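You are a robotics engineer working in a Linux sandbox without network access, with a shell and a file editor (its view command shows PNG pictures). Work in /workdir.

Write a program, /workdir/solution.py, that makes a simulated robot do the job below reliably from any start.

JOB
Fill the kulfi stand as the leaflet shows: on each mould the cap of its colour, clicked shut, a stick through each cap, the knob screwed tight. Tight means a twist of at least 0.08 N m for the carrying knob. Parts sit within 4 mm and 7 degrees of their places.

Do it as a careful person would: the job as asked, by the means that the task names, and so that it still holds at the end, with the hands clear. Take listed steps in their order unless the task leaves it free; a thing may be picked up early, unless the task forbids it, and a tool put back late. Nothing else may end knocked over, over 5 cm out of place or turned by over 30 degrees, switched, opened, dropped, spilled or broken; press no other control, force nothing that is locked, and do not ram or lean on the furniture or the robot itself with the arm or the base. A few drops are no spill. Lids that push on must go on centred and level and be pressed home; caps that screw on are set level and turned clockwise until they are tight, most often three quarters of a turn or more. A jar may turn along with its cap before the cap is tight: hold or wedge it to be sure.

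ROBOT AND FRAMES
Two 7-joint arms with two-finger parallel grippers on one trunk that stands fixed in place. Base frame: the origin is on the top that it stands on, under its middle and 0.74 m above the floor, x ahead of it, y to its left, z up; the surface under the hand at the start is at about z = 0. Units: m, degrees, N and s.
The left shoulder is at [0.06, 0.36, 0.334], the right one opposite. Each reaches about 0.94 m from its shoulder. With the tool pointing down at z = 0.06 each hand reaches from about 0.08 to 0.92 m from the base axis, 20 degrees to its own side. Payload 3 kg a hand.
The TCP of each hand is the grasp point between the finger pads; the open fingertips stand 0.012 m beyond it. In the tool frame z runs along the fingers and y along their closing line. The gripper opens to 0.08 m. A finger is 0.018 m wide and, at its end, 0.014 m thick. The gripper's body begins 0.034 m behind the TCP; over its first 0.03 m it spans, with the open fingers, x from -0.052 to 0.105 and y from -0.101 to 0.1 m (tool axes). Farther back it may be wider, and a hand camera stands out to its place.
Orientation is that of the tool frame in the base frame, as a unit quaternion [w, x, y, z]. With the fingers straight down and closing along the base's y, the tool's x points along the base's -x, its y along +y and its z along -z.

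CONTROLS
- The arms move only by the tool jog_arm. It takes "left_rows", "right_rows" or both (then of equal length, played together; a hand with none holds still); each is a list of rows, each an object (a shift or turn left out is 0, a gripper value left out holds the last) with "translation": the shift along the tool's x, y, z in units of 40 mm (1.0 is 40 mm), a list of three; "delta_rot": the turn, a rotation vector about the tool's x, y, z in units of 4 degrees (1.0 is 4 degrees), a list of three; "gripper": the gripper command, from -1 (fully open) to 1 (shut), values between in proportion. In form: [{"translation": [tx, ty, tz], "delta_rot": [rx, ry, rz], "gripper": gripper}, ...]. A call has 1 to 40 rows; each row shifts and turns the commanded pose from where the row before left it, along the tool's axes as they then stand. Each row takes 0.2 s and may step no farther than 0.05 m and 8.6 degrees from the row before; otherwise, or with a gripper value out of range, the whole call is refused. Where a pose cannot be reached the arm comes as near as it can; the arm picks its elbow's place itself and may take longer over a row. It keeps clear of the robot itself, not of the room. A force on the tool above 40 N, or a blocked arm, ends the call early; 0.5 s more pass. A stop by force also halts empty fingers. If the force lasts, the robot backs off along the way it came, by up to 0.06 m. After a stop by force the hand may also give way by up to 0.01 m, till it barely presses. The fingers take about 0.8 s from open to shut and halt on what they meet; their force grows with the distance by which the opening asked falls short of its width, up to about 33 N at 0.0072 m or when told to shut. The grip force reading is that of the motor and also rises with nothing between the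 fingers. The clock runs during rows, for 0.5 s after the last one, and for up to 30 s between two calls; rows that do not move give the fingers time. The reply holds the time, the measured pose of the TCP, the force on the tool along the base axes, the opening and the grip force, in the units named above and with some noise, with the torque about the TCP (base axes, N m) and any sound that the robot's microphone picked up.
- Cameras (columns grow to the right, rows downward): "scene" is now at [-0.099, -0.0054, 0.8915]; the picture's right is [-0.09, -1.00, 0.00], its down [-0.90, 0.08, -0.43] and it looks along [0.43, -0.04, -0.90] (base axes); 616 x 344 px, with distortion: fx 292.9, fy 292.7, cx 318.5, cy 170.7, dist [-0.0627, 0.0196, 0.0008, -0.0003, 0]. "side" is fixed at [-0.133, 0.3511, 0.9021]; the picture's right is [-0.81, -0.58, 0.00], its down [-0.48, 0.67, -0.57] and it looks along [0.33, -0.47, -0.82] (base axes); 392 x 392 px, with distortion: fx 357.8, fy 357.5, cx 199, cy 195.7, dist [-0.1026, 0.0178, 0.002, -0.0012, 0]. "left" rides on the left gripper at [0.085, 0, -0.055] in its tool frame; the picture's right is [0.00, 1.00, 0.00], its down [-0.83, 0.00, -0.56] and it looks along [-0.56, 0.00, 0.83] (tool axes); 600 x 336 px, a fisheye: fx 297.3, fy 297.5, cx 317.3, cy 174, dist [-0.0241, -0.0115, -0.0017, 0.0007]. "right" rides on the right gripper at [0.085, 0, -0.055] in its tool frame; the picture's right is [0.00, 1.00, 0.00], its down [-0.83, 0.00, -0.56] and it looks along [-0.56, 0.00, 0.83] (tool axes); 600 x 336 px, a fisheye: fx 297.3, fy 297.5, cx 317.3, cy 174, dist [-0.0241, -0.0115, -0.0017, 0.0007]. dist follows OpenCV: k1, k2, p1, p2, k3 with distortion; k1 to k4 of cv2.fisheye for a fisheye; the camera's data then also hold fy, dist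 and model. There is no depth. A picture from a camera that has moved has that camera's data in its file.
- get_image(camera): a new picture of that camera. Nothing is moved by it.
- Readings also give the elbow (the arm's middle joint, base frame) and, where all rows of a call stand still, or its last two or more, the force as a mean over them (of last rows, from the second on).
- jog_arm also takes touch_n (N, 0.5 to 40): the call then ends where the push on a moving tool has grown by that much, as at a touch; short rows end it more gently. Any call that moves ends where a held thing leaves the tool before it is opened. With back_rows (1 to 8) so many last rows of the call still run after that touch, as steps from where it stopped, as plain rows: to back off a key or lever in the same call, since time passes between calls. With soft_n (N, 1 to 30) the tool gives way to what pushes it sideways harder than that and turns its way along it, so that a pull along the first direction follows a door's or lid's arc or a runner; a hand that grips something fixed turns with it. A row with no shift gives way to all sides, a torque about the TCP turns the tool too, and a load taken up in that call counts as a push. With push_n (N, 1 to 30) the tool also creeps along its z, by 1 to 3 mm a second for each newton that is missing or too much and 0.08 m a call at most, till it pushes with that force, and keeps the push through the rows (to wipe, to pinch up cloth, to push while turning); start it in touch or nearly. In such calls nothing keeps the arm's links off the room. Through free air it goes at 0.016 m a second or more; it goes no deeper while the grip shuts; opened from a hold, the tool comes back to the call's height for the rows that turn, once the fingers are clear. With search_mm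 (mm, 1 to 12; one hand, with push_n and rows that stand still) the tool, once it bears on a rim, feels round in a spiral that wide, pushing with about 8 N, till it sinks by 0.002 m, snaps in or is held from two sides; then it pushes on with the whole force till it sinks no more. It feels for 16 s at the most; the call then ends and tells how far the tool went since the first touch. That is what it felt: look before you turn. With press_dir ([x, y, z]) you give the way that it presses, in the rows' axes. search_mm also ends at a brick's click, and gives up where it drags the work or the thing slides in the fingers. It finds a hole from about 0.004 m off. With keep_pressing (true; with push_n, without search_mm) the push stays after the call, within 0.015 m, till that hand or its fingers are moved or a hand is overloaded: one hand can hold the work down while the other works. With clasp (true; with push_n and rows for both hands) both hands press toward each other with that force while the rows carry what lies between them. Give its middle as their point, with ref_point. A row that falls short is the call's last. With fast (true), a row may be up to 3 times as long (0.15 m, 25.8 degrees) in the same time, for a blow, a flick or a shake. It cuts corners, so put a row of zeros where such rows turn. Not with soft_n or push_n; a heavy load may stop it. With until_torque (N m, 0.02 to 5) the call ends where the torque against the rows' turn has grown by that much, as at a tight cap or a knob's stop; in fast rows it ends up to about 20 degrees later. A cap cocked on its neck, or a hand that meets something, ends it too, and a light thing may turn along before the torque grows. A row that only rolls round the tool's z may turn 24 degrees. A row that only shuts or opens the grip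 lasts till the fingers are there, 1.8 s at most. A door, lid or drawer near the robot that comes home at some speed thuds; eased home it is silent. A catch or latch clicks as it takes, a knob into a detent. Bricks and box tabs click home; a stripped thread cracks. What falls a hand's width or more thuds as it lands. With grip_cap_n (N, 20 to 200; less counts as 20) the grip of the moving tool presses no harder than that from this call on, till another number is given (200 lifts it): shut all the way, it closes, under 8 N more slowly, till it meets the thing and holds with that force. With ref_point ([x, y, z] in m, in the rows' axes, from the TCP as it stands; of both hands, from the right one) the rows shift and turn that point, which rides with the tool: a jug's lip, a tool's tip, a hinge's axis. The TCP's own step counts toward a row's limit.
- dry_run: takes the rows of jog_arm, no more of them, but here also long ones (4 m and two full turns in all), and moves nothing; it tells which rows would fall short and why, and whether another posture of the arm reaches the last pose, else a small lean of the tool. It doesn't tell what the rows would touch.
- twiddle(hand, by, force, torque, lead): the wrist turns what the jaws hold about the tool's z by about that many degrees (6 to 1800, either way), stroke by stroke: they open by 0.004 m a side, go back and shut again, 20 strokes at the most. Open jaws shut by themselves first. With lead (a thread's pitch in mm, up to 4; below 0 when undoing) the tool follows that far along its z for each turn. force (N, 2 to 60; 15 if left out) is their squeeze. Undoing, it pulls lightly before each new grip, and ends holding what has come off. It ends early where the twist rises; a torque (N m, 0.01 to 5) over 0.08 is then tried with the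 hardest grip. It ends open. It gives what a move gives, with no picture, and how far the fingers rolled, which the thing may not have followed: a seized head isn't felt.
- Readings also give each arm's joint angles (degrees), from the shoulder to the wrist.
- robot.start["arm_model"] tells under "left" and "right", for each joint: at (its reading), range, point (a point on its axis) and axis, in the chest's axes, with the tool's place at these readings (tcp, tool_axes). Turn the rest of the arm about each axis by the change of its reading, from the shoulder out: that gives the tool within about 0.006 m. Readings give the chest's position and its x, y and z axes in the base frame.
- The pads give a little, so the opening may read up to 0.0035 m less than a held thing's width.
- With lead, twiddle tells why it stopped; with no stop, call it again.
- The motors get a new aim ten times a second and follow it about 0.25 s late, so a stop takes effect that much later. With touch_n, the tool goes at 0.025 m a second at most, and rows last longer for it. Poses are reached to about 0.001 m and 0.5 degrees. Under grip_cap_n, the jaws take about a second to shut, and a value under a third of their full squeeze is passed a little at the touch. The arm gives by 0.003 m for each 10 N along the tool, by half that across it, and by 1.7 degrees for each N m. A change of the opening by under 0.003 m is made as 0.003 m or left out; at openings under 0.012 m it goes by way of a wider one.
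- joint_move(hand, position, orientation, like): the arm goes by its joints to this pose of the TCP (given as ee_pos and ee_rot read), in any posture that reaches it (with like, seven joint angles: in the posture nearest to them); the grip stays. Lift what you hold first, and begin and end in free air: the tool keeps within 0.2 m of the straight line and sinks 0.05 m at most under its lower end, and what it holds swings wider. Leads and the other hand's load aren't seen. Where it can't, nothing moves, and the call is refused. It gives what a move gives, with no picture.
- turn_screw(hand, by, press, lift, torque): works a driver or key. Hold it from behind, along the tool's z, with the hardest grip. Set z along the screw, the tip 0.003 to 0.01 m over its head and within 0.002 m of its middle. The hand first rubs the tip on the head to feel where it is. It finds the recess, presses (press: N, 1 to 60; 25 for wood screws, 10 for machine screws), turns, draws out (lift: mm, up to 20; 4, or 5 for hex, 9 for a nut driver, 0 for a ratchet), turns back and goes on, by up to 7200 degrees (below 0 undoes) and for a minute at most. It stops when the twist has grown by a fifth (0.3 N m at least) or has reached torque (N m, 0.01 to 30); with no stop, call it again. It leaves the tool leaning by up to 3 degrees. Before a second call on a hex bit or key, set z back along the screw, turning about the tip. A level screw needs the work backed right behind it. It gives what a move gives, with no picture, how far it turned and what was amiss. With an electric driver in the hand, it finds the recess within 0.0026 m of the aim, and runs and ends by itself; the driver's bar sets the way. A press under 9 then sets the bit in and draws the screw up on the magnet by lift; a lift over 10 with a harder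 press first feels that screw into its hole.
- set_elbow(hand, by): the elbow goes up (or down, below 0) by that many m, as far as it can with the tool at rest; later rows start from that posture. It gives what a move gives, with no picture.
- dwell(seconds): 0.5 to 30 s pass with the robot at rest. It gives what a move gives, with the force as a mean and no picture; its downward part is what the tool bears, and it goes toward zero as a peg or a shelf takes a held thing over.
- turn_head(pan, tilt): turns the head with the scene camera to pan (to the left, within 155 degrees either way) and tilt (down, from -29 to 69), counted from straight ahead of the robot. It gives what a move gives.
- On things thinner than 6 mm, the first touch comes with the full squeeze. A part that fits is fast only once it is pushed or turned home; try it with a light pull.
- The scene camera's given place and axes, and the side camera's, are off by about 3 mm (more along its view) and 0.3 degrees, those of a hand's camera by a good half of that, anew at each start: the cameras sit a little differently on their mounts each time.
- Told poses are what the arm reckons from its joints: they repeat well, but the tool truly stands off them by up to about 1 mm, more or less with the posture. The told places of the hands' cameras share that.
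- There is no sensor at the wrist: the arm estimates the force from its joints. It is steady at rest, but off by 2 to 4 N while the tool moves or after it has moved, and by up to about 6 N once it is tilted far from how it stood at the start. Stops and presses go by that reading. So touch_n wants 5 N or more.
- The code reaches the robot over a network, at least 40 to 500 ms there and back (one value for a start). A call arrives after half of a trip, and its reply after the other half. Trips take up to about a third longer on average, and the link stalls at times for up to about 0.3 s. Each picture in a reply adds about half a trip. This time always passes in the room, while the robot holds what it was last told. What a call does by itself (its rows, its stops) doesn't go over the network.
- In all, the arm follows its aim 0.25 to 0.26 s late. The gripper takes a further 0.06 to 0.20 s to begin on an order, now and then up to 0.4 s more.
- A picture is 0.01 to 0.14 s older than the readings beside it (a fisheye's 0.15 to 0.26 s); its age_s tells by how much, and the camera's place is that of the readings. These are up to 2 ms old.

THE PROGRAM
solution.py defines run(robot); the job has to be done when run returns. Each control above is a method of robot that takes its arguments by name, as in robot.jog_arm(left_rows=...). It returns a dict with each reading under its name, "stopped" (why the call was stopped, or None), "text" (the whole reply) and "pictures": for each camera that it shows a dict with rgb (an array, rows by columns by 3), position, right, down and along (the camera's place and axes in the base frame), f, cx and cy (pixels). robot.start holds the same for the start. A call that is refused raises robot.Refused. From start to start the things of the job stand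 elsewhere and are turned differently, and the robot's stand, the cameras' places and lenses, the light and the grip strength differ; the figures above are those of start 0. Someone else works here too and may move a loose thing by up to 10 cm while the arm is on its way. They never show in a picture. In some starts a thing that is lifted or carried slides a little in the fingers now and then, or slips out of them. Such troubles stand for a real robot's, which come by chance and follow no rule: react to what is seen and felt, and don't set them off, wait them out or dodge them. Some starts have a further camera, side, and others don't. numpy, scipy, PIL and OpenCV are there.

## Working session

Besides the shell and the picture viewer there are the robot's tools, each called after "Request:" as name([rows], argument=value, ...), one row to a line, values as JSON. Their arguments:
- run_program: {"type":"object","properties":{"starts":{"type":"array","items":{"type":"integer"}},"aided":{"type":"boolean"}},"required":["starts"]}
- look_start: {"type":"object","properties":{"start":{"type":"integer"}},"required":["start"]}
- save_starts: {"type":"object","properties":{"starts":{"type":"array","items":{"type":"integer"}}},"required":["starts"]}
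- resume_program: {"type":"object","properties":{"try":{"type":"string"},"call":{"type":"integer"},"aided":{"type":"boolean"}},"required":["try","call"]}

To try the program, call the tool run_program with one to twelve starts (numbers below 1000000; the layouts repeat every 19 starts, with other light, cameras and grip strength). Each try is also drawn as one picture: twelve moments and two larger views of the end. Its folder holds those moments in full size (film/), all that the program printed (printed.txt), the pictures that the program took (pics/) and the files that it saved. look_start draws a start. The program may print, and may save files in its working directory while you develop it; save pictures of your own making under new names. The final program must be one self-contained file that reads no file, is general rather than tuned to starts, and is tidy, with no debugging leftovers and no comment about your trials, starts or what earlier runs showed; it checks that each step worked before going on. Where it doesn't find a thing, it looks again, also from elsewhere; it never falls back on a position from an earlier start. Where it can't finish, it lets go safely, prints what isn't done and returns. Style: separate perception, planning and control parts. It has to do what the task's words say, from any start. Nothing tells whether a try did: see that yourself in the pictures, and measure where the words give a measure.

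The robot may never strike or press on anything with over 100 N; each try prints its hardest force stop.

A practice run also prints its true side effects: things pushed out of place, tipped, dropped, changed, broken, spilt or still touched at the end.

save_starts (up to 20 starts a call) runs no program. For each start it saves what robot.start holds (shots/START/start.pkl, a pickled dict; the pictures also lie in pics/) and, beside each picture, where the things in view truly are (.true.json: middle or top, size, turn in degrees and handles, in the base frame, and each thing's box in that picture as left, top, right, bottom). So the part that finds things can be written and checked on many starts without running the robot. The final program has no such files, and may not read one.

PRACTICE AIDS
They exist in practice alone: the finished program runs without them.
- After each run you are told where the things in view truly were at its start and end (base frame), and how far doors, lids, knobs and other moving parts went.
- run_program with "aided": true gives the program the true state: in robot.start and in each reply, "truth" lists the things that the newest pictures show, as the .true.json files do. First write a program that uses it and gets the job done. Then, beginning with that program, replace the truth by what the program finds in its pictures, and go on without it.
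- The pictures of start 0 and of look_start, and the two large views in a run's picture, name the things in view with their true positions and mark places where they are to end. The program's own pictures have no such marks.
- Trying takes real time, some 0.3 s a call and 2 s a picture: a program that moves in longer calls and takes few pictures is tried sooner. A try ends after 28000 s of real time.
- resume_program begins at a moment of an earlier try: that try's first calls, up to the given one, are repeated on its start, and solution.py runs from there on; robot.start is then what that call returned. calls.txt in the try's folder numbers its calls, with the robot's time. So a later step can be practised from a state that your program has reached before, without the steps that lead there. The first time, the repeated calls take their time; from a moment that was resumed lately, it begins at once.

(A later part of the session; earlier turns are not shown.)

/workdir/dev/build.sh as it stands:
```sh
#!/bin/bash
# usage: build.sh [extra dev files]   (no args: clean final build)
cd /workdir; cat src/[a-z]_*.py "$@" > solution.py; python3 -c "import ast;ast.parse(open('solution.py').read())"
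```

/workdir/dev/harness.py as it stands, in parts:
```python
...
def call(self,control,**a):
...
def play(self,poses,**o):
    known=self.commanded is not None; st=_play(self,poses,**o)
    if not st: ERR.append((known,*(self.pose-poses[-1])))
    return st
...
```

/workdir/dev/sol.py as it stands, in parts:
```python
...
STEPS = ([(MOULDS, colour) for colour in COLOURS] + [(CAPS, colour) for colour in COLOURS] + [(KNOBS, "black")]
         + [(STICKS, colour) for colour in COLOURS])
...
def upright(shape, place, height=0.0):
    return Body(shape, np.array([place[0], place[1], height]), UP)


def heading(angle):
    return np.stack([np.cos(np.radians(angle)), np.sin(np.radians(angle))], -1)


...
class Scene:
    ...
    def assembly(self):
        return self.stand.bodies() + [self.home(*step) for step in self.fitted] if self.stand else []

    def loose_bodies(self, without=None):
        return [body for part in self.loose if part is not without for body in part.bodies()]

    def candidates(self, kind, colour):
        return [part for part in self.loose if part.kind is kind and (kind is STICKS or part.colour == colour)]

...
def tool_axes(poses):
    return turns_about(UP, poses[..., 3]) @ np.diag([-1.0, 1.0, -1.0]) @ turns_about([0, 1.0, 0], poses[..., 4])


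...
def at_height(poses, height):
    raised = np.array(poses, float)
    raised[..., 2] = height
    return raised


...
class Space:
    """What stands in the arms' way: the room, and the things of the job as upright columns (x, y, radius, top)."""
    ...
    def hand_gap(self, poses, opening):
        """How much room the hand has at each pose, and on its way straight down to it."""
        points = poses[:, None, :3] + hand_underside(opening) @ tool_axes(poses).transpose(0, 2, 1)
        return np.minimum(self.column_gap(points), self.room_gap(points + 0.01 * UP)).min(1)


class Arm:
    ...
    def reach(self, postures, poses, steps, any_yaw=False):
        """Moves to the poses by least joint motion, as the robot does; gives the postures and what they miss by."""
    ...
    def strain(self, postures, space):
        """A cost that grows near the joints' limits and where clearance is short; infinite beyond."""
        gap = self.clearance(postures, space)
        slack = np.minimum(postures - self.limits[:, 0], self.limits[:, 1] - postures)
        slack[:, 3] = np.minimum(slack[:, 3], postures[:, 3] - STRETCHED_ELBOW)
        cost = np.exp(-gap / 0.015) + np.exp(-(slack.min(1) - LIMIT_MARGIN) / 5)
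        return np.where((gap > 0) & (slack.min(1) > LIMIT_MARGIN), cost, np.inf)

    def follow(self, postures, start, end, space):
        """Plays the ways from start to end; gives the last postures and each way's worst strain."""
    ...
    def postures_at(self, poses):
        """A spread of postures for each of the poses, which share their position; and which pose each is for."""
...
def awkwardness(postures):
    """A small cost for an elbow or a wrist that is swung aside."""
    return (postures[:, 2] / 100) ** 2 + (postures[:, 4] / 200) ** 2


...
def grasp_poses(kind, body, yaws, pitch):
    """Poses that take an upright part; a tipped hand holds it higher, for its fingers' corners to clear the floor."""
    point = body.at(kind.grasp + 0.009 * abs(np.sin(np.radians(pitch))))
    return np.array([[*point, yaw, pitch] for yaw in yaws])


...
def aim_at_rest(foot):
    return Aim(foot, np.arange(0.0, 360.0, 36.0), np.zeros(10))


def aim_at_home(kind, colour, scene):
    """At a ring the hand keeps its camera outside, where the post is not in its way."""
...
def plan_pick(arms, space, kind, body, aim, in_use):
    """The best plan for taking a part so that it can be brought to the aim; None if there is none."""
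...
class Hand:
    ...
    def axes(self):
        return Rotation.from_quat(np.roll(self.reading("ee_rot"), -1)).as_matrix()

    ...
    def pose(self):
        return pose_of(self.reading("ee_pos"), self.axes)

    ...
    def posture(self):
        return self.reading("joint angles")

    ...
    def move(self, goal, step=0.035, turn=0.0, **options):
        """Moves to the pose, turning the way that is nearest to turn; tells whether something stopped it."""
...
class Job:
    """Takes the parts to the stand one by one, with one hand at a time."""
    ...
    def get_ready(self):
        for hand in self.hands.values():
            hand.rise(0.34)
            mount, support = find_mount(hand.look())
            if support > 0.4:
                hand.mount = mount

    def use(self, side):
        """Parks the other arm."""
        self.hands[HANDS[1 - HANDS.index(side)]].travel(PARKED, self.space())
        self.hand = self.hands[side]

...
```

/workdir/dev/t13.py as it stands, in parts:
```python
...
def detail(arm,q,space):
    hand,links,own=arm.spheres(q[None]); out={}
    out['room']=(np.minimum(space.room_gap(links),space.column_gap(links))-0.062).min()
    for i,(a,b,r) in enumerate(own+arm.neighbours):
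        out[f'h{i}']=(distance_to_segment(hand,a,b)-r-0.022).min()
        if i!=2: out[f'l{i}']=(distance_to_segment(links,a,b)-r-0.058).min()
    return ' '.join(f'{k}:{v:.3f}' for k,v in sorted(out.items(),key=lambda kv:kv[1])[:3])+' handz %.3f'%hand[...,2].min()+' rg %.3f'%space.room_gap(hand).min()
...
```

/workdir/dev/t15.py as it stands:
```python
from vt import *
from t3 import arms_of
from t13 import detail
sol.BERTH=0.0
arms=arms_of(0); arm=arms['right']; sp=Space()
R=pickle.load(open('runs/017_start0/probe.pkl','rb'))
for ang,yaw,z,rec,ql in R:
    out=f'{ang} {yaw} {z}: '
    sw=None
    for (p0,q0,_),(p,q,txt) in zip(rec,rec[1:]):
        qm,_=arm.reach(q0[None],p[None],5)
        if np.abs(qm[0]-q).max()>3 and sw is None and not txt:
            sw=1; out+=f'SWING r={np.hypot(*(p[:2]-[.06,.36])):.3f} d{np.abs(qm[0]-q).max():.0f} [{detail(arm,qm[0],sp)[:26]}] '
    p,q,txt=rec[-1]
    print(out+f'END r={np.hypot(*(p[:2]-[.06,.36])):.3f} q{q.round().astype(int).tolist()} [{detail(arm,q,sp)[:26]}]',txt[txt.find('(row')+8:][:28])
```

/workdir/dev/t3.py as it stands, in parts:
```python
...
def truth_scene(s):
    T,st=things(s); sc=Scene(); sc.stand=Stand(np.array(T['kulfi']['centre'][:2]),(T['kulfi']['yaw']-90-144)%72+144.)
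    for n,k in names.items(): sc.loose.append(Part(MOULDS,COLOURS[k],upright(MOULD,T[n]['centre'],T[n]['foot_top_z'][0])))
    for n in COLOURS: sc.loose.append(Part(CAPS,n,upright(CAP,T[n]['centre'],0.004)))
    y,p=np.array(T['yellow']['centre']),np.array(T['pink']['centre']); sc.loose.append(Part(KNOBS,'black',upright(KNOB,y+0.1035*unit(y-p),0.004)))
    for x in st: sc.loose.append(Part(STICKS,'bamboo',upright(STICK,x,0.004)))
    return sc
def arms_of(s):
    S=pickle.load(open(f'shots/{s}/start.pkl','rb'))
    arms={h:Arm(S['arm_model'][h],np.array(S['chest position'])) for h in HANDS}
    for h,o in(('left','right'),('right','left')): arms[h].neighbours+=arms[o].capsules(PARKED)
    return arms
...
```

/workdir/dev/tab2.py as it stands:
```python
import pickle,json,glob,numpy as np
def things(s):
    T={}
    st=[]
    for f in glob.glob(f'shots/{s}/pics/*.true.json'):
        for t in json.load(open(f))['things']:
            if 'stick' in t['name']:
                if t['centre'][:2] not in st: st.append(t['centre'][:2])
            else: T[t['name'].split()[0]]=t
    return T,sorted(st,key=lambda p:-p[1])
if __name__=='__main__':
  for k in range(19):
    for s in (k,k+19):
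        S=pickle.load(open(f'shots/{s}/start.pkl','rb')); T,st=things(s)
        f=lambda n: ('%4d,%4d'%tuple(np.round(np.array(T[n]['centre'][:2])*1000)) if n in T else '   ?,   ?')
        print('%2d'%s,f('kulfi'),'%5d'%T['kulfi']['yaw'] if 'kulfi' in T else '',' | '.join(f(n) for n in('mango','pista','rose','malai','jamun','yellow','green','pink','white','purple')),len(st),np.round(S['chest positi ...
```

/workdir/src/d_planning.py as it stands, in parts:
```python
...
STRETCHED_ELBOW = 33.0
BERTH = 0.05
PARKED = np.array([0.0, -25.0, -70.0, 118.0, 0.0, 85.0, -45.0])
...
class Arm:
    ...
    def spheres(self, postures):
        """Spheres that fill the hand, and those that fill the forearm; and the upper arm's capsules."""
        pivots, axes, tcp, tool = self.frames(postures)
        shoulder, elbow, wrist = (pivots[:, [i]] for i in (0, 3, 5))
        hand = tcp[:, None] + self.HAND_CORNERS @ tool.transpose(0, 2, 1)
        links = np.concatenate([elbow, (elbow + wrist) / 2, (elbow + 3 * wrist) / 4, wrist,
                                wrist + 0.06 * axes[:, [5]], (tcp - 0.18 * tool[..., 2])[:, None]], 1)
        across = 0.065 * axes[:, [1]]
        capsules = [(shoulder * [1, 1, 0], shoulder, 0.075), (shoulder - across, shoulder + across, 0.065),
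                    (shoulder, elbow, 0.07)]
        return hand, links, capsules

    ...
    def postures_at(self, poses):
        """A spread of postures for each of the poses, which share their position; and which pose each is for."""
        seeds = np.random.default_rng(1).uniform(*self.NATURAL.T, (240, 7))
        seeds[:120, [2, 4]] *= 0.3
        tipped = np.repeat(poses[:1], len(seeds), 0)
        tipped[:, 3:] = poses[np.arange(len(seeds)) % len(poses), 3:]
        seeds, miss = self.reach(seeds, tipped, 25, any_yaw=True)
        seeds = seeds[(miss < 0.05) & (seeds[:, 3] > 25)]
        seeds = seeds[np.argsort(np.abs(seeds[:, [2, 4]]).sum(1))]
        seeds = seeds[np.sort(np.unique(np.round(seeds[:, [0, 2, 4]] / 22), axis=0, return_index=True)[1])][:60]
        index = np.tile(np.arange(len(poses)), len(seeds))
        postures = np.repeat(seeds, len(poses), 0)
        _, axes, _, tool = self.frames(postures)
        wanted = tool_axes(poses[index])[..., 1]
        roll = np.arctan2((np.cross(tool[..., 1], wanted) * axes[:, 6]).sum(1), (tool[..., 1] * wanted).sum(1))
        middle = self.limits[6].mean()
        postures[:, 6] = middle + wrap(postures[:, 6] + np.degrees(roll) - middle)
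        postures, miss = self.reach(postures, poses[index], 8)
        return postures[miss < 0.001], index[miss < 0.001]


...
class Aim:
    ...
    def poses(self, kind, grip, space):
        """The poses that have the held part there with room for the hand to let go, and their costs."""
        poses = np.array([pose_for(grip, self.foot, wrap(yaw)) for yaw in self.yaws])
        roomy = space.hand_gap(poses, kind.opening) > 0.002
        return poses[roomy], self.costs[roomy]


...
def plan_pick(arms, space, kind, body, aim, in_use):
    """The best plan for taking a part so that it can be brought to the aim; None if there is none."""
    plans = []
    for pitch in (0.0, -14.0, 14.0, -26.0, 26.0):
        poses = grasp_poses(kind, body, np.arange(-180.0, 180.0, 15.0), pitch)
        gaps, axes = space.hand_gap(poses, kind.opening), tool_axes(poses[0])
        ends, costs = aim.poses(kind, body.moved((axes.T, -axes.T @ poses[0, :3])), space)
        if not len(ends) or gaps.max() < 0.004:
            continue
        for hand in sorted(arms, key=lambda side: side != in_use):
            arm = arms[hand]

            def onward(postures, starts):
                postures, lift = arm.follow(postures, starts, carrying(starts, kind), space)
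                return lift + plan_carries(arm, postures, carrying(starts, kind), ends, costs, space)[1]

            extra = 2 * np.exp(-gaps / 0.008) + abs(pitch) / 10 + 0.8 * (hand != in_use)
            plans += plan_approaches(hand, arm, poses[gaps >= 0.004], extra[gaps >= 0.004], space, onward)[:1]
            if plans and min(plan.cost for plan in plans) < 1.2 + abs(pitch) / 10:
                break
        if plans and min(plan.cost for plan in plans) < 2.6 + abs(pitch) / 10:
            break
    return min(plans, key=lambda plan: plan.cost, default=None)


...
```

```bash
cd /workdir; cat > dev/t16.py <<'EOF'
from vt import *
from t3 import arms_of
from t13 import detail
sol.BERTH=0.0
arms=arms_of(3); arm=arms['left']; sp=Space()
q0=np.array([66,26,12,89,-16,54,40.])
for z in (0.22,0.18,0.1,0.02):
    qm,_=arm.reach(q0[None],np.array([[0.2782,-0.4335,z,-44.8,-14.2]]),20); print(z,qm[0].round(),detail(arm,qm[0],sp)); q0=qm[0]
for q in ([52,65,52,52,-57,70,49],[45,83,82,54,-91,80,54],[46,79,83,52,-88,82,53]): print(q,detail(arm,np.array(q,float),sp))
EOF
python3 dev/t16.py; grep -n ' r joi\| r jog' runs/015_start3/trace.txt | tail -2 | cut -c1-200
```

```text
0.22 [ 70.  54.  11.  55. -18.  60.  38.] h4:0.045 h6:0.058 l4:0.060 handz 0.220 rg 0.220
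0.18 [ 70.  57.  10.  57. -19.  56.  39.] h4:0.045 l4:0.051 l5:0.054 handz 0.180 rg 0.180
0.1 [ 71.  64.   9.  56. -20.  49.  41.] h4:0.045 l4:0.050 l5:0.051 handz 0.100 rg 0.100
0.02 [ 72.  74.   8.  49. -20.  46.  41.] l3:0.042 h4:0.045 l4:0.050 handz 0.020 rg 0.020
[52, 65, 52, 52, -57, 70, 49] h4:0.045 h6:0.058 h5:0.063 handz 0.222 rg 0.222
[45, 83, 82, 54, -91, 80, 54] h4:0.038 l4:0.051 l5:0.056 handz 0.171 rg 0.171
[46, 79, 83, 52, -88, 82, 53] h4:0.036 h6:0.048 h5:0.053 handz 0.225 rg 0.225
188:154 t218.3 r joi  [ 0.518  -0.4409  0.3927] [-35.3   5.7] F[ 0.7  0.  -0.3] w0.0644 q[17,-18,-28,126,2,71,25] 3.6 
189:155 t220.8 r joi  [ 0.209  -0.7923  0.3857] [-18.6  -7.8] F[-0.6  0.   0.4] w0.0644 q[-1,-24,-70,118,0,85,-45] 0.7 
```

```bash
cd /workdir; cat > dev/e8.py <<'EOF'

def run(robot):
    job=Job(robot); R=[]
    for a in job.arms.values(): a.neighbours=a.neighbours[:1]
    job.get_ready(); job.use('left'); h=job.hand; sp=Space()
    base=np.array([0.06,-0.36])
    for ang in (55,25,0,-18):
        for yaw,pitch in ((-45,-14),(-60,0),(-105,0),(-150,0)):
            for z in (0.125,0.24):
                r0=0.30 if ang>=0 else 0.26
                p0=np.r_[base+r0*heading(ang),0.3,yaw,pitch]
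                q,i=h.arm.postures_at(p0[None])
                if not len(q): continue
                c=h.arm.strain(q,sp)+3*awkwardness(q)
                if not np.isfinite(c).any(): continue
                try:
                    h.call('joint_move',hand='left',position=p0[:3].tolist(),orientation=np.roll(Rotation.from_matrix(tool_axes(p0)).as_quat(),1).tolist(),like=q[c.argmin()].tolist()); h.commanded=None
                    h.move(at_height(p0,z))
                    rec=[(h.pose,h.posture,'')]; 
                    for r in np.arange(r0-0.02,0.11,-0.02):
                        p=np.r_[base+r*heading(ang),z,yaw,pitch]; h.play(p[None]); txt=[l for l in h.readings['text'].split('\n') if 'reach' in l or 'stopped' in l]
                        rec.append((h.pose,h.posture,' '.join(txt)))
                        if txt: break
                    R.append((ang,(yaw,pitch),z,rec,job.hands['right'].posture)); h.commanded=None
                    h.move(at_height(p0,z)); h.move(p0)
                except Trouble as t: print(ang,yaw,z,str(t)[:100]); h.commanded=None
                pickle.dump(R,open('probe.pkl','wb'))
EOF
dev/build.sh dev/harness.py dev/e8.py
```

```text
(no output)
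```

Request:
run_program(starts=[0], aided=true)

```text
start 0: the program ran to its end; ended at 307 s after 272 calls; force stops 0; side effects: none; picture: runs/018_start0/film.png
truly, at the start (base frame, m): kulfi stand middle [0.342, -0.079, 0.074], turned -169.0 degrees; mango mould middle [0.303, 0.115, 0.048], turned -90.0 degrees; bamboo stick middle [0.426, -0.292, 0.074], turned -83.0 degrees; pista mould middle [0.443, 0.275, 0.048], turned -90.0 degrees; bamboo stick middle [0.432, -0.341, 0.074], turned -83.0 degrees; rose mould middle [0.378, 0.185, 0.048], turned -90.0 degrees; bamboo stick middle [0.439, -0.391, 0.074], turned -83.0 degrees; malai mould middle [0.448, 0.115, 0.048], turned 121.0 degrees; bamboo stick middle [0.445, -0.441, 0.074], turned -83.0 degrees; jamun mould middle [0.164, 0.201, 0.044], turned 107.0 degrees; bamboo stick middle [0.451, -0.49, 0.074], turned -83.0 degrees; yellow mould cap middle [0.337, -0.384, 0.016], turned -83.0 degrees; green mould cap middle [0.248, -0.4, 0.016], turned -83.0 degrees; pink mould cap middle [0.331, -0.299, 0.016], turned -83.0 degrees; white mould cap middle [0.243, -0.315, 0.016], turned -83.0 degrees; purple mould cap middle [0.264, -0.483, 0.016], turned -83.0 degrees
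truly, at the end (base frame, m): kulfi stand middle [0.342, -0.079, 0.074], turned -169.0 degrees; mango mould middle [0.303, 0.115, 0.048], turned -90.0 degrees; bamboo stick middle [0.426, -0.292, 0.074], turned -83.0 degrees; pista mould middle [0.443, 0.275, 0.048], turned -90.0 degrees; bamboo stick middle [0.432, -0.341, 0.074], turned -83.0 degrees; rose mould middle [0.378, 0.185, 0.048], turned -90.0 degrees; bamboo stick middle [0.439, -0.391, 0.074], turned -83.0 degrees; malai mould middle [0.448, 0.115, 0.048], turned 121.0 degrees; bamboo stick middle [0.445, -0.441, 0.074], turned -83.0 degrees; jamun mould middle [0.164, 0.201, 0.044], turned 107.0 degrees; bamboo stick middle [0.451, -0.49, 0.074], turned -83.0 degrees; yellow mould cap middle [0.337, -0.384, 0.016], turned -83.0 degrees; green mould cap middle [0.248, -0.4, 0.016], turned -83.0 degrees; pink mould cap middle [0.331, -0.299, 0.016], turned -83.0 degrees; white mould cap middle [0.243, -0.315, 0.016], turned -83.0 degrees; purple mould cap middle [0.264, -0.483, 0.016], turned -83.0 degrees
```

```bash
cd /workdir; head -c 1000 runs/018_start0/printed.txt; sed -i "s/017_start0/018_start0/; s/arms\['right'\]/arms['left']/; s/\[.06,.36\]/[.06,-.36]/g" dev/t15.py; python3 dev/t15.py | sed 's/the arm would meet//'
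```

```text
55 (-45, -14) 0.125: END r=0.170 q[80, 22, 0, 126, -22, 22, 55] [h4:-0.006 l5:0.006 l3:0.02]  the other
55 (-45, -14) 0.24: END r=0.233 q[69, 2, 8, 134, -14, 32, 43] [h5:0.013 l3:0.046 h4:0.056]  the other
55 (-60, 0) 0.125: END r=0.167 q[79, 24, 1, 118, -1, 37, 22] [h4:-0.001 l5:0.000 l3:0.02]  the other
55 (-60, 0) 0.24: END r=0.230 q[70, 6, 6, 125, -1, 48, 17] [h5:0.013 l3:0.058 h4:0.061]  the other
55 (-105, 0) 0.125: END r=0.165 q[76, 24, 4, 118, -2, 37, -22] [l5:0.001 l3:0.026 l4:0.034]  the other
55 (-105, 0) 0.24: SWING r=0.180 d5 [h5:0.020 l5:0.035 l3:0.044] END r=0.177 q[74, 12, 6, 117, -1, 51, -24] [h5:0.017 l5:0.033 l3:0.040]  the other
55 (-150, 0) 0.125: END r=0.169 q[76, 24, 5, 119, -4, 37, -67] [l5:0.001 l3:0.027 l4:0.035]  the other
55 (-150, 0) 0.24: SWING r=0.200 d6 [h5:0.030 l5:0.051 l3:0.052] END r=0.170 q[75, 13, 6, 116, -2, 51, -68] [h5:0.000 l5:0.026 l3:0.036]  the other
25 (-45, -14) 0.125: END r=0.172 q[78, 32, -1, 110, -14, 27, 44] [h4:-0.011 l5:0.013 l4:0.03]  the other
25 (-45, -14) 0.24: END r=0.180 q[74, 20, 3, 108, -13, 40, 41] [h4:-0.005 h5:0.000 h6:0.00]  the other
25 (-60, 0) 0.125: SWING r=0.202 d16 [h4:0.020 l5:0.064 l4:0.069] END r=0.179 q[49, 40, 31, 99, -26, 48, 31] [h4:-0.001 l5:0.043 l4:0.04]  the other
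25 (-60, 0) 0.24: END r=0.176 q[72, 25, 4, 97, -2, 57, 17] [h4:-0.005 h5:0.000 h6:0.00]  the other
25 (-105, 0) 0.125: SWING r=0.201 d13 [h4:0.049 l5:0.063 l4:0.068] END r=0.159 q[39, 47, 46, 97, -40, 54, -4] [h4:0.011 l5:0.023 l4:0.025]  the other
25 (-105, 0) 0.24: END r=0.182 q[70, 25, 7, 98, -3, 57, -28] [h5:0.004 h4:0.032 h6:0.038]  the other
25 (-150, 0) 0.125: SWING r=0.200 d13 [l5:0.062 l4:0.067 h4:0.068] END r=0.140 q[29, 62, 65, 94, -61, 66, -39] [l4:0.007 l5:0.007 h4:0.008]  the other
25 (-150, 0) 0.24: SWING r=0.160 d4 [h5:0.028 h4:0.029 h6:0.034] END r=0.141 q[50, 31, 34, 95, -20, 60, -59] [h4:0.009 h5:0.011 h6:0.014]  the other
0 (-45, -14) 0.125: SWING r=0.220 d11 [h4:0.054 l4:0.059 l5:0.061] END r=0.181 q[47, 51, 38, 87, -51, 46, 60] [h4:0.017 l4:0.021 l6:0.029]  the other
0 (-45, -14) 0.24: SWING r=0.221 d17 [h4:0.055 h5:0.059 h6:0.060] END r=0.179 q[39, 46, 52, 85, -51, 60, 58] [h4:0.015 h5:0.016 h6:0.020]  the other
0 (-60, 0) 0.125: SWING r=0.200 d26 [h4:0.036 l5:0.057 l4:0.065] END r=0.180 q[40, 66, 58, 73, -56, 70, 40] [h4:0.018 l4:0.048 l6:0.055]  the other
0 (-60, 0) 0.24: END r=0.179 q[73, 40, 4, 73, -3, 67, 17] [h4:0.015 h5:0.017 h6:0.021]  the other
0 (-105, 0) 0.125: SWING r=0.201 d28 [h4:0.023 l5:0.057 l3:0.064] END r=0.181 q[40, 67, 59, 72, -57, 70, -5] [h4:0.004 l4:0.048 l6:0.055]  the other
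0 (-105, 0) 0.24: END r=0.179 q[75, 40, 2, 73, -2, 66, -28] [h4:0.003 h6:0.008 h5:0.010]  the other
0 (-150, 0) 0.125: SWING r=0.201 d28 [l5:0.056 l3:0.064 l4:0.064] END r=0.180 q[40, 66, 58, 73, -56, 70, -50] [l4:0.047 h4:0.054 l6:0.054]  the other
0 (-150, 0) 0.24: SWING r=0.161 d32 [h5:0.031 h4:0.034 h6:0.039] END r=0.139 q[42, 55, 60, 74, -47, 76, -50] [h5:0.010 h4:0.013 h6:0.019]  the other
```

```bash
cd /workdir; python3 - <<'EOF'
p='src/d_planning.py'; s=open(p).read()
s=s.replace('''        links = np.concatenate([elbow, (elbow + wrist) / 2, (elbow + 3 * wrist) / 4, wrist,
                                wrist + 0.06 * axes[:, [5]], (tcp - 0.18 * tool[..., 2])[:, None]], 1)''',
'''        links = np.concatenate([elbow, (elbow + wrist) / 2, (elbow + 3 * wrist) / 4, wrist, wrist + 0.06 * axes[:, [5]],
                                wrist - 0.06 * axes[:, [5]], (tcp - 0.18 * tool[..., 2])[:, None]], 1)''')
s=s.replace("BERTH = 0.05","BERTH = 0.018")
s=s.replace('''        postures, miss = self.reach(postures, poses[index], 8)
        return postures[miss < 0.001], index[miss < 0.001]''','''        postures, miss = self.reach(postures, poses[index], 8)
        good = (miss < 0.001) & (np.abs(postures[:, [0, 2]]).max(1) < 110)
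        return postures[good], index[good]''')
s=s.replace("for pitch in (0.0, -14.0, 14.0, -26.0, 26.0):","for pitch in (0.0, -14.0, 14.0, -26.0, 26.0, 38.0):")
open(p,'w').write(s)
EOF
(python3 dev/t3.py 0 1 2 3 4 5 6 7 8 9 > /tmp/a.txt & sleep 2; python3 dev/t3.py 10 11 12 13 14 15 16 17 18 > /tmp/b.txt; wait); cat /tmp/a.txt /tmp/b.txt
```

```text
0 r:0.5 r:0.9 r:0.2 r:0.0 r-14:3.4 | l:2.7 l-14:4.7 l:1.1 l:1.7 r-26:8.1 | r-14:3.6 | r:1.0 r:1.2 r:0.6 r:0.5 r:0.9 19s
1 r:0.2 l:1.9 r:0.9 r:0.0 NONE | l:1.5 l:2.1 l:1.0 l:0.3 l:2.6 | l:0.5 | l:0.2 l:0.8 l:0.2 r:1.4 r:1.1 20s
2 r:0.3 r:0.7 r:0.3 r:0.0 r:2.1 | l:1.9 l:3.8 l:1.0 l:0.8 r-26:8.3 | r-14:3.6 | r:0.4 r:0.9 r:0.5 r:0.4 r:0.9 19s
3 r:0.2 r:0.2 r:0.1 r:0.1 r:0.6 | l:1.8 l:1.8 l:1.0 l:0.5 l-14:4.5 | r:4.0 | r:0.4 r:0.3 r:0.3 r:0.5 r:0.6 23s
4 r:0.2 l:2.4!T r:0.9 r:0.0 r-14:3.5 | l:1.7 l:1.7 l:1.0 l:0.3 l:1.5 | l:0.4 | l:0.2 l:0.8 l:0.1 r:1.3 r:0.8 21s
5 r:0.2 l:1.6 r:0.9 r:0.1 r-14:3.5 | l:1.5 l:1.3 l:1.1 l:0.4 l-14:2.9 | l:0.6 | l:0.2 l:0.3 l:0.4 r:1.5 r:1.1 20s
6 r:0.2 l:1.9 r:0.9 r:0.0 r-14:3.0 | l:1.6 l:2.5 l:0.9 l:0.5 l-14:3.4 | l-14:2.0 | l:0.2 l:0.8 l:0.1 r:1.4 r:0.9 20s
7 r:0.9 l:1.9 r-14:2.4 r:0.1 r-26:3.8 | r:2.4 l:2.8 l:0.9 l:0.5 l:2.0 | l:0.6 | l:1.0 l:0.7 l:0.2 l:0.2 l:0.9 21s
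8 r:0.2 r:0.5 r:0.1 r:0.0 r:2.9 | l:1.9 l:2.7 l:1.1 l:0.6 l-14:4.3 | l-26:3.4 | l:0.2 l:0.8 r:1.2 r:0.5 r:0.8 27s
9 r:0.1 r-14:1.8 r:0.1 r:0.0 r:3.2 | l:1.8 l:2.1 l:1.0 l:0.4 l-14:3.4 | l:0.5 | l:0.2 l:0.7 l:0.1 r:1.6 r:1.1 20s
10 r:1.7 l:3.5 r-14:2.5 r:0.3 r-14:2.9 | l:2.7 l:1.9 l:1.1 l:1.0 l:2.7 | l:0.6 | l:0.9 l:0.8 l:0.2 l:0.2 l:1.1 18s
11 r:0.2 l:1.5 r:0.9 r:0.0 r-14:2.6 | l:1.9 l:1.5 l:1.2 l:0.3 l:2.8 | l:0.4 | l:0.2 l:0.4 l:0.2 r:1.5 r:1.1 21s
12 r:0.2 l:2.5!T r:0.9 r:0.0 r-26:5.3 | l:1.7 l:1.4 l:0.8 l:0.5 l:2.7 | l:0.5 | l:0.3 l:0.7 l:0.2 l:0.2 r:2.1 22s
13 r:0.3 l:3.1!T r:1.0 r:0.1 r-14:2.6 | l:1.6 l:1.4 l:1.0 l:0.3 l:1.0 | l:0.4 | l:0.2 l:0.7 l:0.2 l:0.1 r:1.4 20s
14 r:1.1 r:0.9 r:0.1 r:0.1 r:2.0 | l:1.9 l-14:4.4 l:1.2 l:1.5 NONE | r+14:4.8 | l:1.0 l:1.2 r:1.7 r:0.8 r:0.7 24s
15 r:0.2 r:0.2 r:0.1 r:0.1 r:2.5 | l:1.6 l:2.1 l:0.8 l:0.5 l-14:3.7 | l-26:3.4 | l:0.2 r:1.1 r:0.3 r:0.5 r:0.8 27s
16 r:0.7 l:2.8 r-14:3.0 r:0.0 r-14:4.2 | r:2.5 l:2.4 l:1.0 l:0.7 l:2.7 | l:0.6 | l:0.7 l:0.7 l:0.1 l:0.2 l:1.4 24s
17 r:0.2 l:2.0 r:0.9 r:0.0 r-14:2.6 | l:1.8 l:2.4 l:1.1 l:0.4 l-14:3.0 | l-14:2.1 | l:0.2 l:0.6 l:0.2 r:1.4 r:1.0 20s
18 r:0.2 r:0.3 r:0.1 r:0.1 r-26:4.3 | l:1.8 l-14:4.5 l:1.0 l:1.0 NONE | r+14:4.8 | r:0.5 r:0.8 r:0.6 r:0.6 r:1.0 23s
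```

```bash
cd /workdir; cat > dev/t17.py <<'EOF'
from vt import *
from t3 import truth_scene, arms_of
from t13 import detail
for a in sys.argv[1:]:
    s,n=map(int,a.split(',')); sc=truth_scene(s); arms=arms_of(s)
    for kind,c in STEPS[:n]:
        p=sc.candidates(kind,c)[0]; sc.loose.remove(p); sc.vacated.append(p.body.foot); sc.fitted.append((kind,c))
    kind,c=STEPS[n]; part=sc.candidates(kind,c)[0]; sp=Space(sc.assembly()+sc.loose_bodies(part),sc.stand); aim=aim_at_home(kind,c,sc)
    F=lambda pl:'NONE' if pl is None else '%s%+d y%d:%.1f'%(pl.hand[0],pl.pose[4],pl.pose[3],pl.cost)
    pl=plan_pick(arms,sp,kind,part.body,aim,'right'); print(s,c,kind.name,part.body.foot[:2].round(3),F(pl),'' if pl is None else (pl.posture.round().astype(int).tolist(),detail(arms[pl.hand],pl.posture,sp)))
    out=[]
    for v in sorted(sc.vacated,key=lambda v:np.linalg.norm(v-aim.foot))[:4]:
        out.append(f'{v[:2].round(2)} {F(plan_pick(arms,sp,kind,part.body,aim_at_rest(v),"right"))} > {F(plan_pick(arms,sp,kind,upright(kind.shape,v,v[2]),aim,"right"))}')
    print('    '+' | '.join(out),flush=True)
EOF
(python3 dev/t17.py 1,4 12,4 18,4 4,1 13,1 10,1 0,6 > /tmp/a.txt & sleep 2; python3 dev/t17.py 0,9 2,9 14,9 18,9 3,9 14,10 > /tmp/b.txt; wait); cat /tmp/a.txt /tmp/b.txt
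```

```text
1 purple mould [0.162 0.248] NONE 
    [0.4  0.18] NONE > r+0 y-105:1.2 | [0.3  0.22] NONE > r+0 y120:1.3 | [0.38 0.28] NONE > r+0 y-165:1.2 | [0.44 0.38] NONE > l+0 y-75:1.3
12 purple mould [0.321 0.473] r-26 y75:5.3 ([44, 34, 35, 88, -27, 38, 12], 'h4:0.032 h6:0.037 h5:0.040 handz 0.307 rg 0.223')
    [0.3  0.26] r-26 y75:4.1 > r+0 y-15:0.7 | [0.46 0.26] r-26 y90:4.2 > r+0 y-30:0.5 | [0.38 0.34] r-26 y75:4.1 > r+0 y-15:0.6 | [0.44 0.42] l+14 y15:4.2 > l+0 y-45:1.8
18 purple mould [0.118 0.175] r-26 y150:4.3 ([50, -4, 28, 129, 35, 52, -94], 'h5:0.020 l3:0.040 h3:0.047 handz 0.307 rg 0.240')
    [0.46 0.1 ] r-14 y150:3.9 > r+0 y150:0.9 | [0.3  0.12] r-14 y150:3.9 > r+0 y-120:0.8 | [0.38 0.18] r-14 y150:4.0 > r+0 y75:1.0 | [0.44 0.28] r-26 y150:4.0 > r+0 y165:0.9
4 green mould [0.43  0.371] l+0 y120:2.4 ([129, 43, -134, 150, 32, 67, 92], 'l3:0.067 l1:0.120 room:0.139 handz 0.310 rg 0.169')
    [0.29 0.21] r-14 y105:1.8 > r+0 y45:0.2
13 green mould [0.425 0.44 ] l+0 y-45:3.1 ([-144, 41, 135, 150, -30, 66, -32], 'room:0.033 l1:0.122 l0:0.142 handz 0.310 rg 0.111')
    [0.29 0.27] l-26 y-180:4.2 > r+0 y90:0.3
10 green mould [0.393 0.475] l+0 y75:3.5 ([14, -37, -31, 153, -21, 62, 73], 'room:0.061 l1:0.123 l0:0.131 handz 0.310 rg 0.147')
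    [0.25 0.32] l+38 y0:5.3 > r+0 y-165:1.6
0 green cap [ 0.248 -0.4  ] l-14 y-165:5.5 ([26, 42, 63, 87, -24, 71, -76], 'h4:0.036 h5:0.038 h6:0.041 handz 0.310 rg 0.310')
    [ 0.34 -0.38] l-14 y-165:5.4 > l+0 y-30:4.0 | [0.3  0.12] l-14 y-165:4.9 > r+0 y60:1.5 | [0.45 0.12] l-14 y-165:4.8 > r+0 y60:1.3 | [0.38 0.18] l-14 y-165:4.8 > r+0 y60:1.3
0 purple cap [ 0.264 -0.483] r-26 y120:7.3 ([-67, -33, 27, 148, 20, 89, -173], 'l3:0.138 l1:0.141 l0:0.146 handz 0.307 rg 0.305')
    [0.3  0.12] r+26 y-45:5.8 > r+0 y150:1.7 | [0.45 0.12] r+26 y-45:5.7 > l+0 y-75:1.2 | [0.38 0.18] r+26 y-45:5.7 > r+0 y-150:1.5 | [0.16 0.2 ] r-26 y120:6.2 > r-14 y165:3.5
2 purple cap [ 0.265 -0.462] r-26 y120:7.5 ([-70, -38, 32, 150, 24, 91, -173], 'l3:0.113 l1:0.131 h1:0.141 handz 0.307 rg 0.303')
    [0.41 0.13] r+26 y-60:7.2 > r+0 y-105:1.0 | [0.28 0.11] r+26 y-60:7.3 > r+0 y-105:1.0 | [0.35 0.19] r+26 y-60:7.2 > r+0 y-105:1.0 | [ 0.36 -0.29] NONE > l+0 y-60:1.6
14 purple cap [ 0.248 -0.463] NONE 
    [0.29 0.12] NONE > r+0 y-15:1.7 | [0.44 0.08] NONE > l+0 y-60:1.2 | [0.36 0.2 ] NONE > r+0 y-15:1.5 | [ 0.32 -0.28] NONE > l+0 y-45:1.6
18 purple cap [ 0.244 -0.465] NONE 
    [0.46 0.1 ] NONE > r+0 y-135:1.2 | [0.3  0.12] NONE > r+0 y-120:1.1 | [0.38 0.18] NONE > r+0 y165:1.1 | [ 0.34 -0.3 ] NONE > l+0 y-60:1.6
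3 purple cap [ 0.279 -0.434] l-14 y-120:5.3 ([38, 35, 45, 86, -16, 58, -38], 'h5:0.020 h4:0.029 h6:0.034 handz 0.310 rg 0.310')
    [0.42 0.14] l-26 y-135:5.1 > r+0 y0:1.1 | [0.29 0.14] l-26 y-135:5.3 > r+0 y-15:1.0 | [0.36 0.21] l-26 y-135:5.2 > r+0 y-30:1.0 | [ 0.36 -0.26] l-14 y-120:5.4 > l+0 y-45:1.5
14 black knob [ 0.328 -0.468] r+14 y-30:4.0 ([10, -32, -31, 147, -12, 75, 20], 'l1:0.142 l0:0.151 h1:0.154 handz 0.310 rg 0.276')
    [ 0.32 -0.28] r+14 y-60:6.6 > l+0 y-45:1.3 | [0.44 0.08] r+14 y-30:3.9 > r+0 y105:0.3 | [0.29 0.12] r+14 y-30:4.0 > r+0 y-180:0.4 | [ 0.23 -0.29] r+38 y-60:7.0 > l+0 y-150:2.2
```

```bash
cd /workdir; cat > dev/t18.py <<'EOF'
from vt import *
from t3 import truth_scene, arms_of
from t13 import detail
for a in sys.argv[1:]:
    s,n=map(int,a.split(',')); sc=truth_scene(s); arms=arms_of(s)
    for kind,c in STEPS[:n]:
        p=sc.candidates(kind,c)[0]; sc.loose.remove(p); sc.vacated.append(p.body.foot); sc.fitted.append((kind,c))
    kind,c=STEPS[n]; part=sc.candidates(kind,c)[0]; sp=Space(sc.assembly()+sc.loose_bodies(part),sc.stand)
    print(s,c,kind.name,part.body.foot, [(p.kind.name,p.body.foot[:2].round(2).tolist()) for p in sc.loose if p is not part and np.linalg.norm(p.body.foot-part.body.foot)<0.2])
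    yaws=np.arange(-180.,180,30)
    for h,arm in arms.items():
      for pitch in (-50,-38,-26,-14,0,14,26,38,50):
        poses=grasp_poses(kind,part.body,yaws,pitch); gaps=sp.hand_gap(poses,kind.opening); q,i=arm.postures_at(poses)
        if not len(q): continue
        st=arm.strain(q,sp); ok=np.isfinite(st)
        if not ok.any(): continue
        q,i,st=q[ok],i[ok],st[ok]; _,r=arm.follow(q,poses[i],at_height(poses[i],0.22),sp)
        print(f' {h[0]}{pitch:+3d} '+' '.join(('    -    ' if not (i==k).any() else '%s%.1f/%-4.1f'%('x' if gaps[k]<0.004 else ' ',st[i==k].min(),r[i==k].min())) for k in range(len(yaws))))
EOF
python3 dev/t18.py 14,9 1,4
```

```text
14 purple cap [ 0.248 -0.463  0.004] [('knob', [0.33, -0.47]), ('stick', [0.42, -0.38]), ('stick', [0.43, -0.43]), ('stick', [0.44, -0.48])]
 l-38     -         -     x0.4/0.3      -         -         -         -         -         -         -         -         -    
 l-26     -         -     x0.9/0.5   0.9/0.8      -         -         -         -         -         -         -         -    
 l+26     -         -         -         -         -         -         -         -         -      0.9/0.9      -         -    
 l+38     -         -         -         -         -         -         -         -     x0.9/0.9      -         -         -    
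 l+50     -         -         -         -         -         -         -         -     x0.3/0.3      -         -         -    
 r-38 x0.6/0.7  x0.5/1.0  x1.0/inf      -         -         -         -         -     x0.7/inf  x0.5/1.0  x0.4/0.4  x0.4/0.3 
 r-26 x0.5/inf  x0.8/inf  x1.2/inf   1.3/inf      -         -         -      1.1/inf   0.2/inf  x0.8/inf   0.6/inf  x0.5/inf 
 r-14     -         -      0.8/inf  x0.6/inf   0.5/inf   1.1/inf   0.5/inf   0.3/inf   0.3/inf  x0.3/inf      -         -    
 r +0  0.2/inf   0.2/inf   0.2/inf  x0.2/inf   0.2/inf   0.3/inf   0.3/inf   0.2/inf   0.2/inf  x0.2/inf   0.2/inf   0.2/inf 
 r+14  0.5/inf   0.3/inf   0.3/inf      -         -         -         -         -      0.7/inf  x0.5/inf   0.5/inf   0.6/inf 
 r+26     -      1.0/inf      -     x0.8/inf   0.7/inf  x0.7/inf  x0.7/inf  x0.9/inf  x1.2/inf   1.1/inf      -         -    
 r+38     -         -      0.6/inf  x0.3/1.0  x0.2/0.4  x0.2/0.3  x0.6/0.7  x0.5/1.0  x0.8/inf   1.2/inf      -         -    
 r+50     -         -      0.4/inf  x0.2/0.3  x0.1/0.1  x0.2/0.3      -         -     x0.6/inf      -         -         -    
1 purple mould [0.162 0.248 0.   ] []
 l-50     -         -         -         -         -         -         -         -         -      0.9/1.0   0.5/0.6   0.5/0.6 
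 l+50     -         -         -      1.0/inf   0.6/0.7   0.6/0.7      -         -         -         -         -         -    
 r-50  0.3/0.3      -         -         -         -         -         -         -         -      1.1/0.8   0.1/0.1   0.1/0.1 
 r-38  0.4/0.4      -         -         -         -         -         -         -         -      0.2/0.7   0.1/0.3   0.1/0.3 
 r-26  0.6/0.6      -         -         -         -         -         -         -         -      0.4/inf   0.2/0.4   0.2/0.5 
 r-14     -         -         -         -         -         -         -         -         -      0.6/inf   0.4/inf   0.4/inf 
 r+26     -         -         -         -         -         -      0.8/inf      -         -         -         -         -    
 r+38     -         -         -      0.6/1.0      -         -      0.5/inf      -         -         -         -         -    
 r+50     -         -         -      0.5/0.9   0.5/inf   0.5/inf   0.3/inf      -         -         -         -         -    
```

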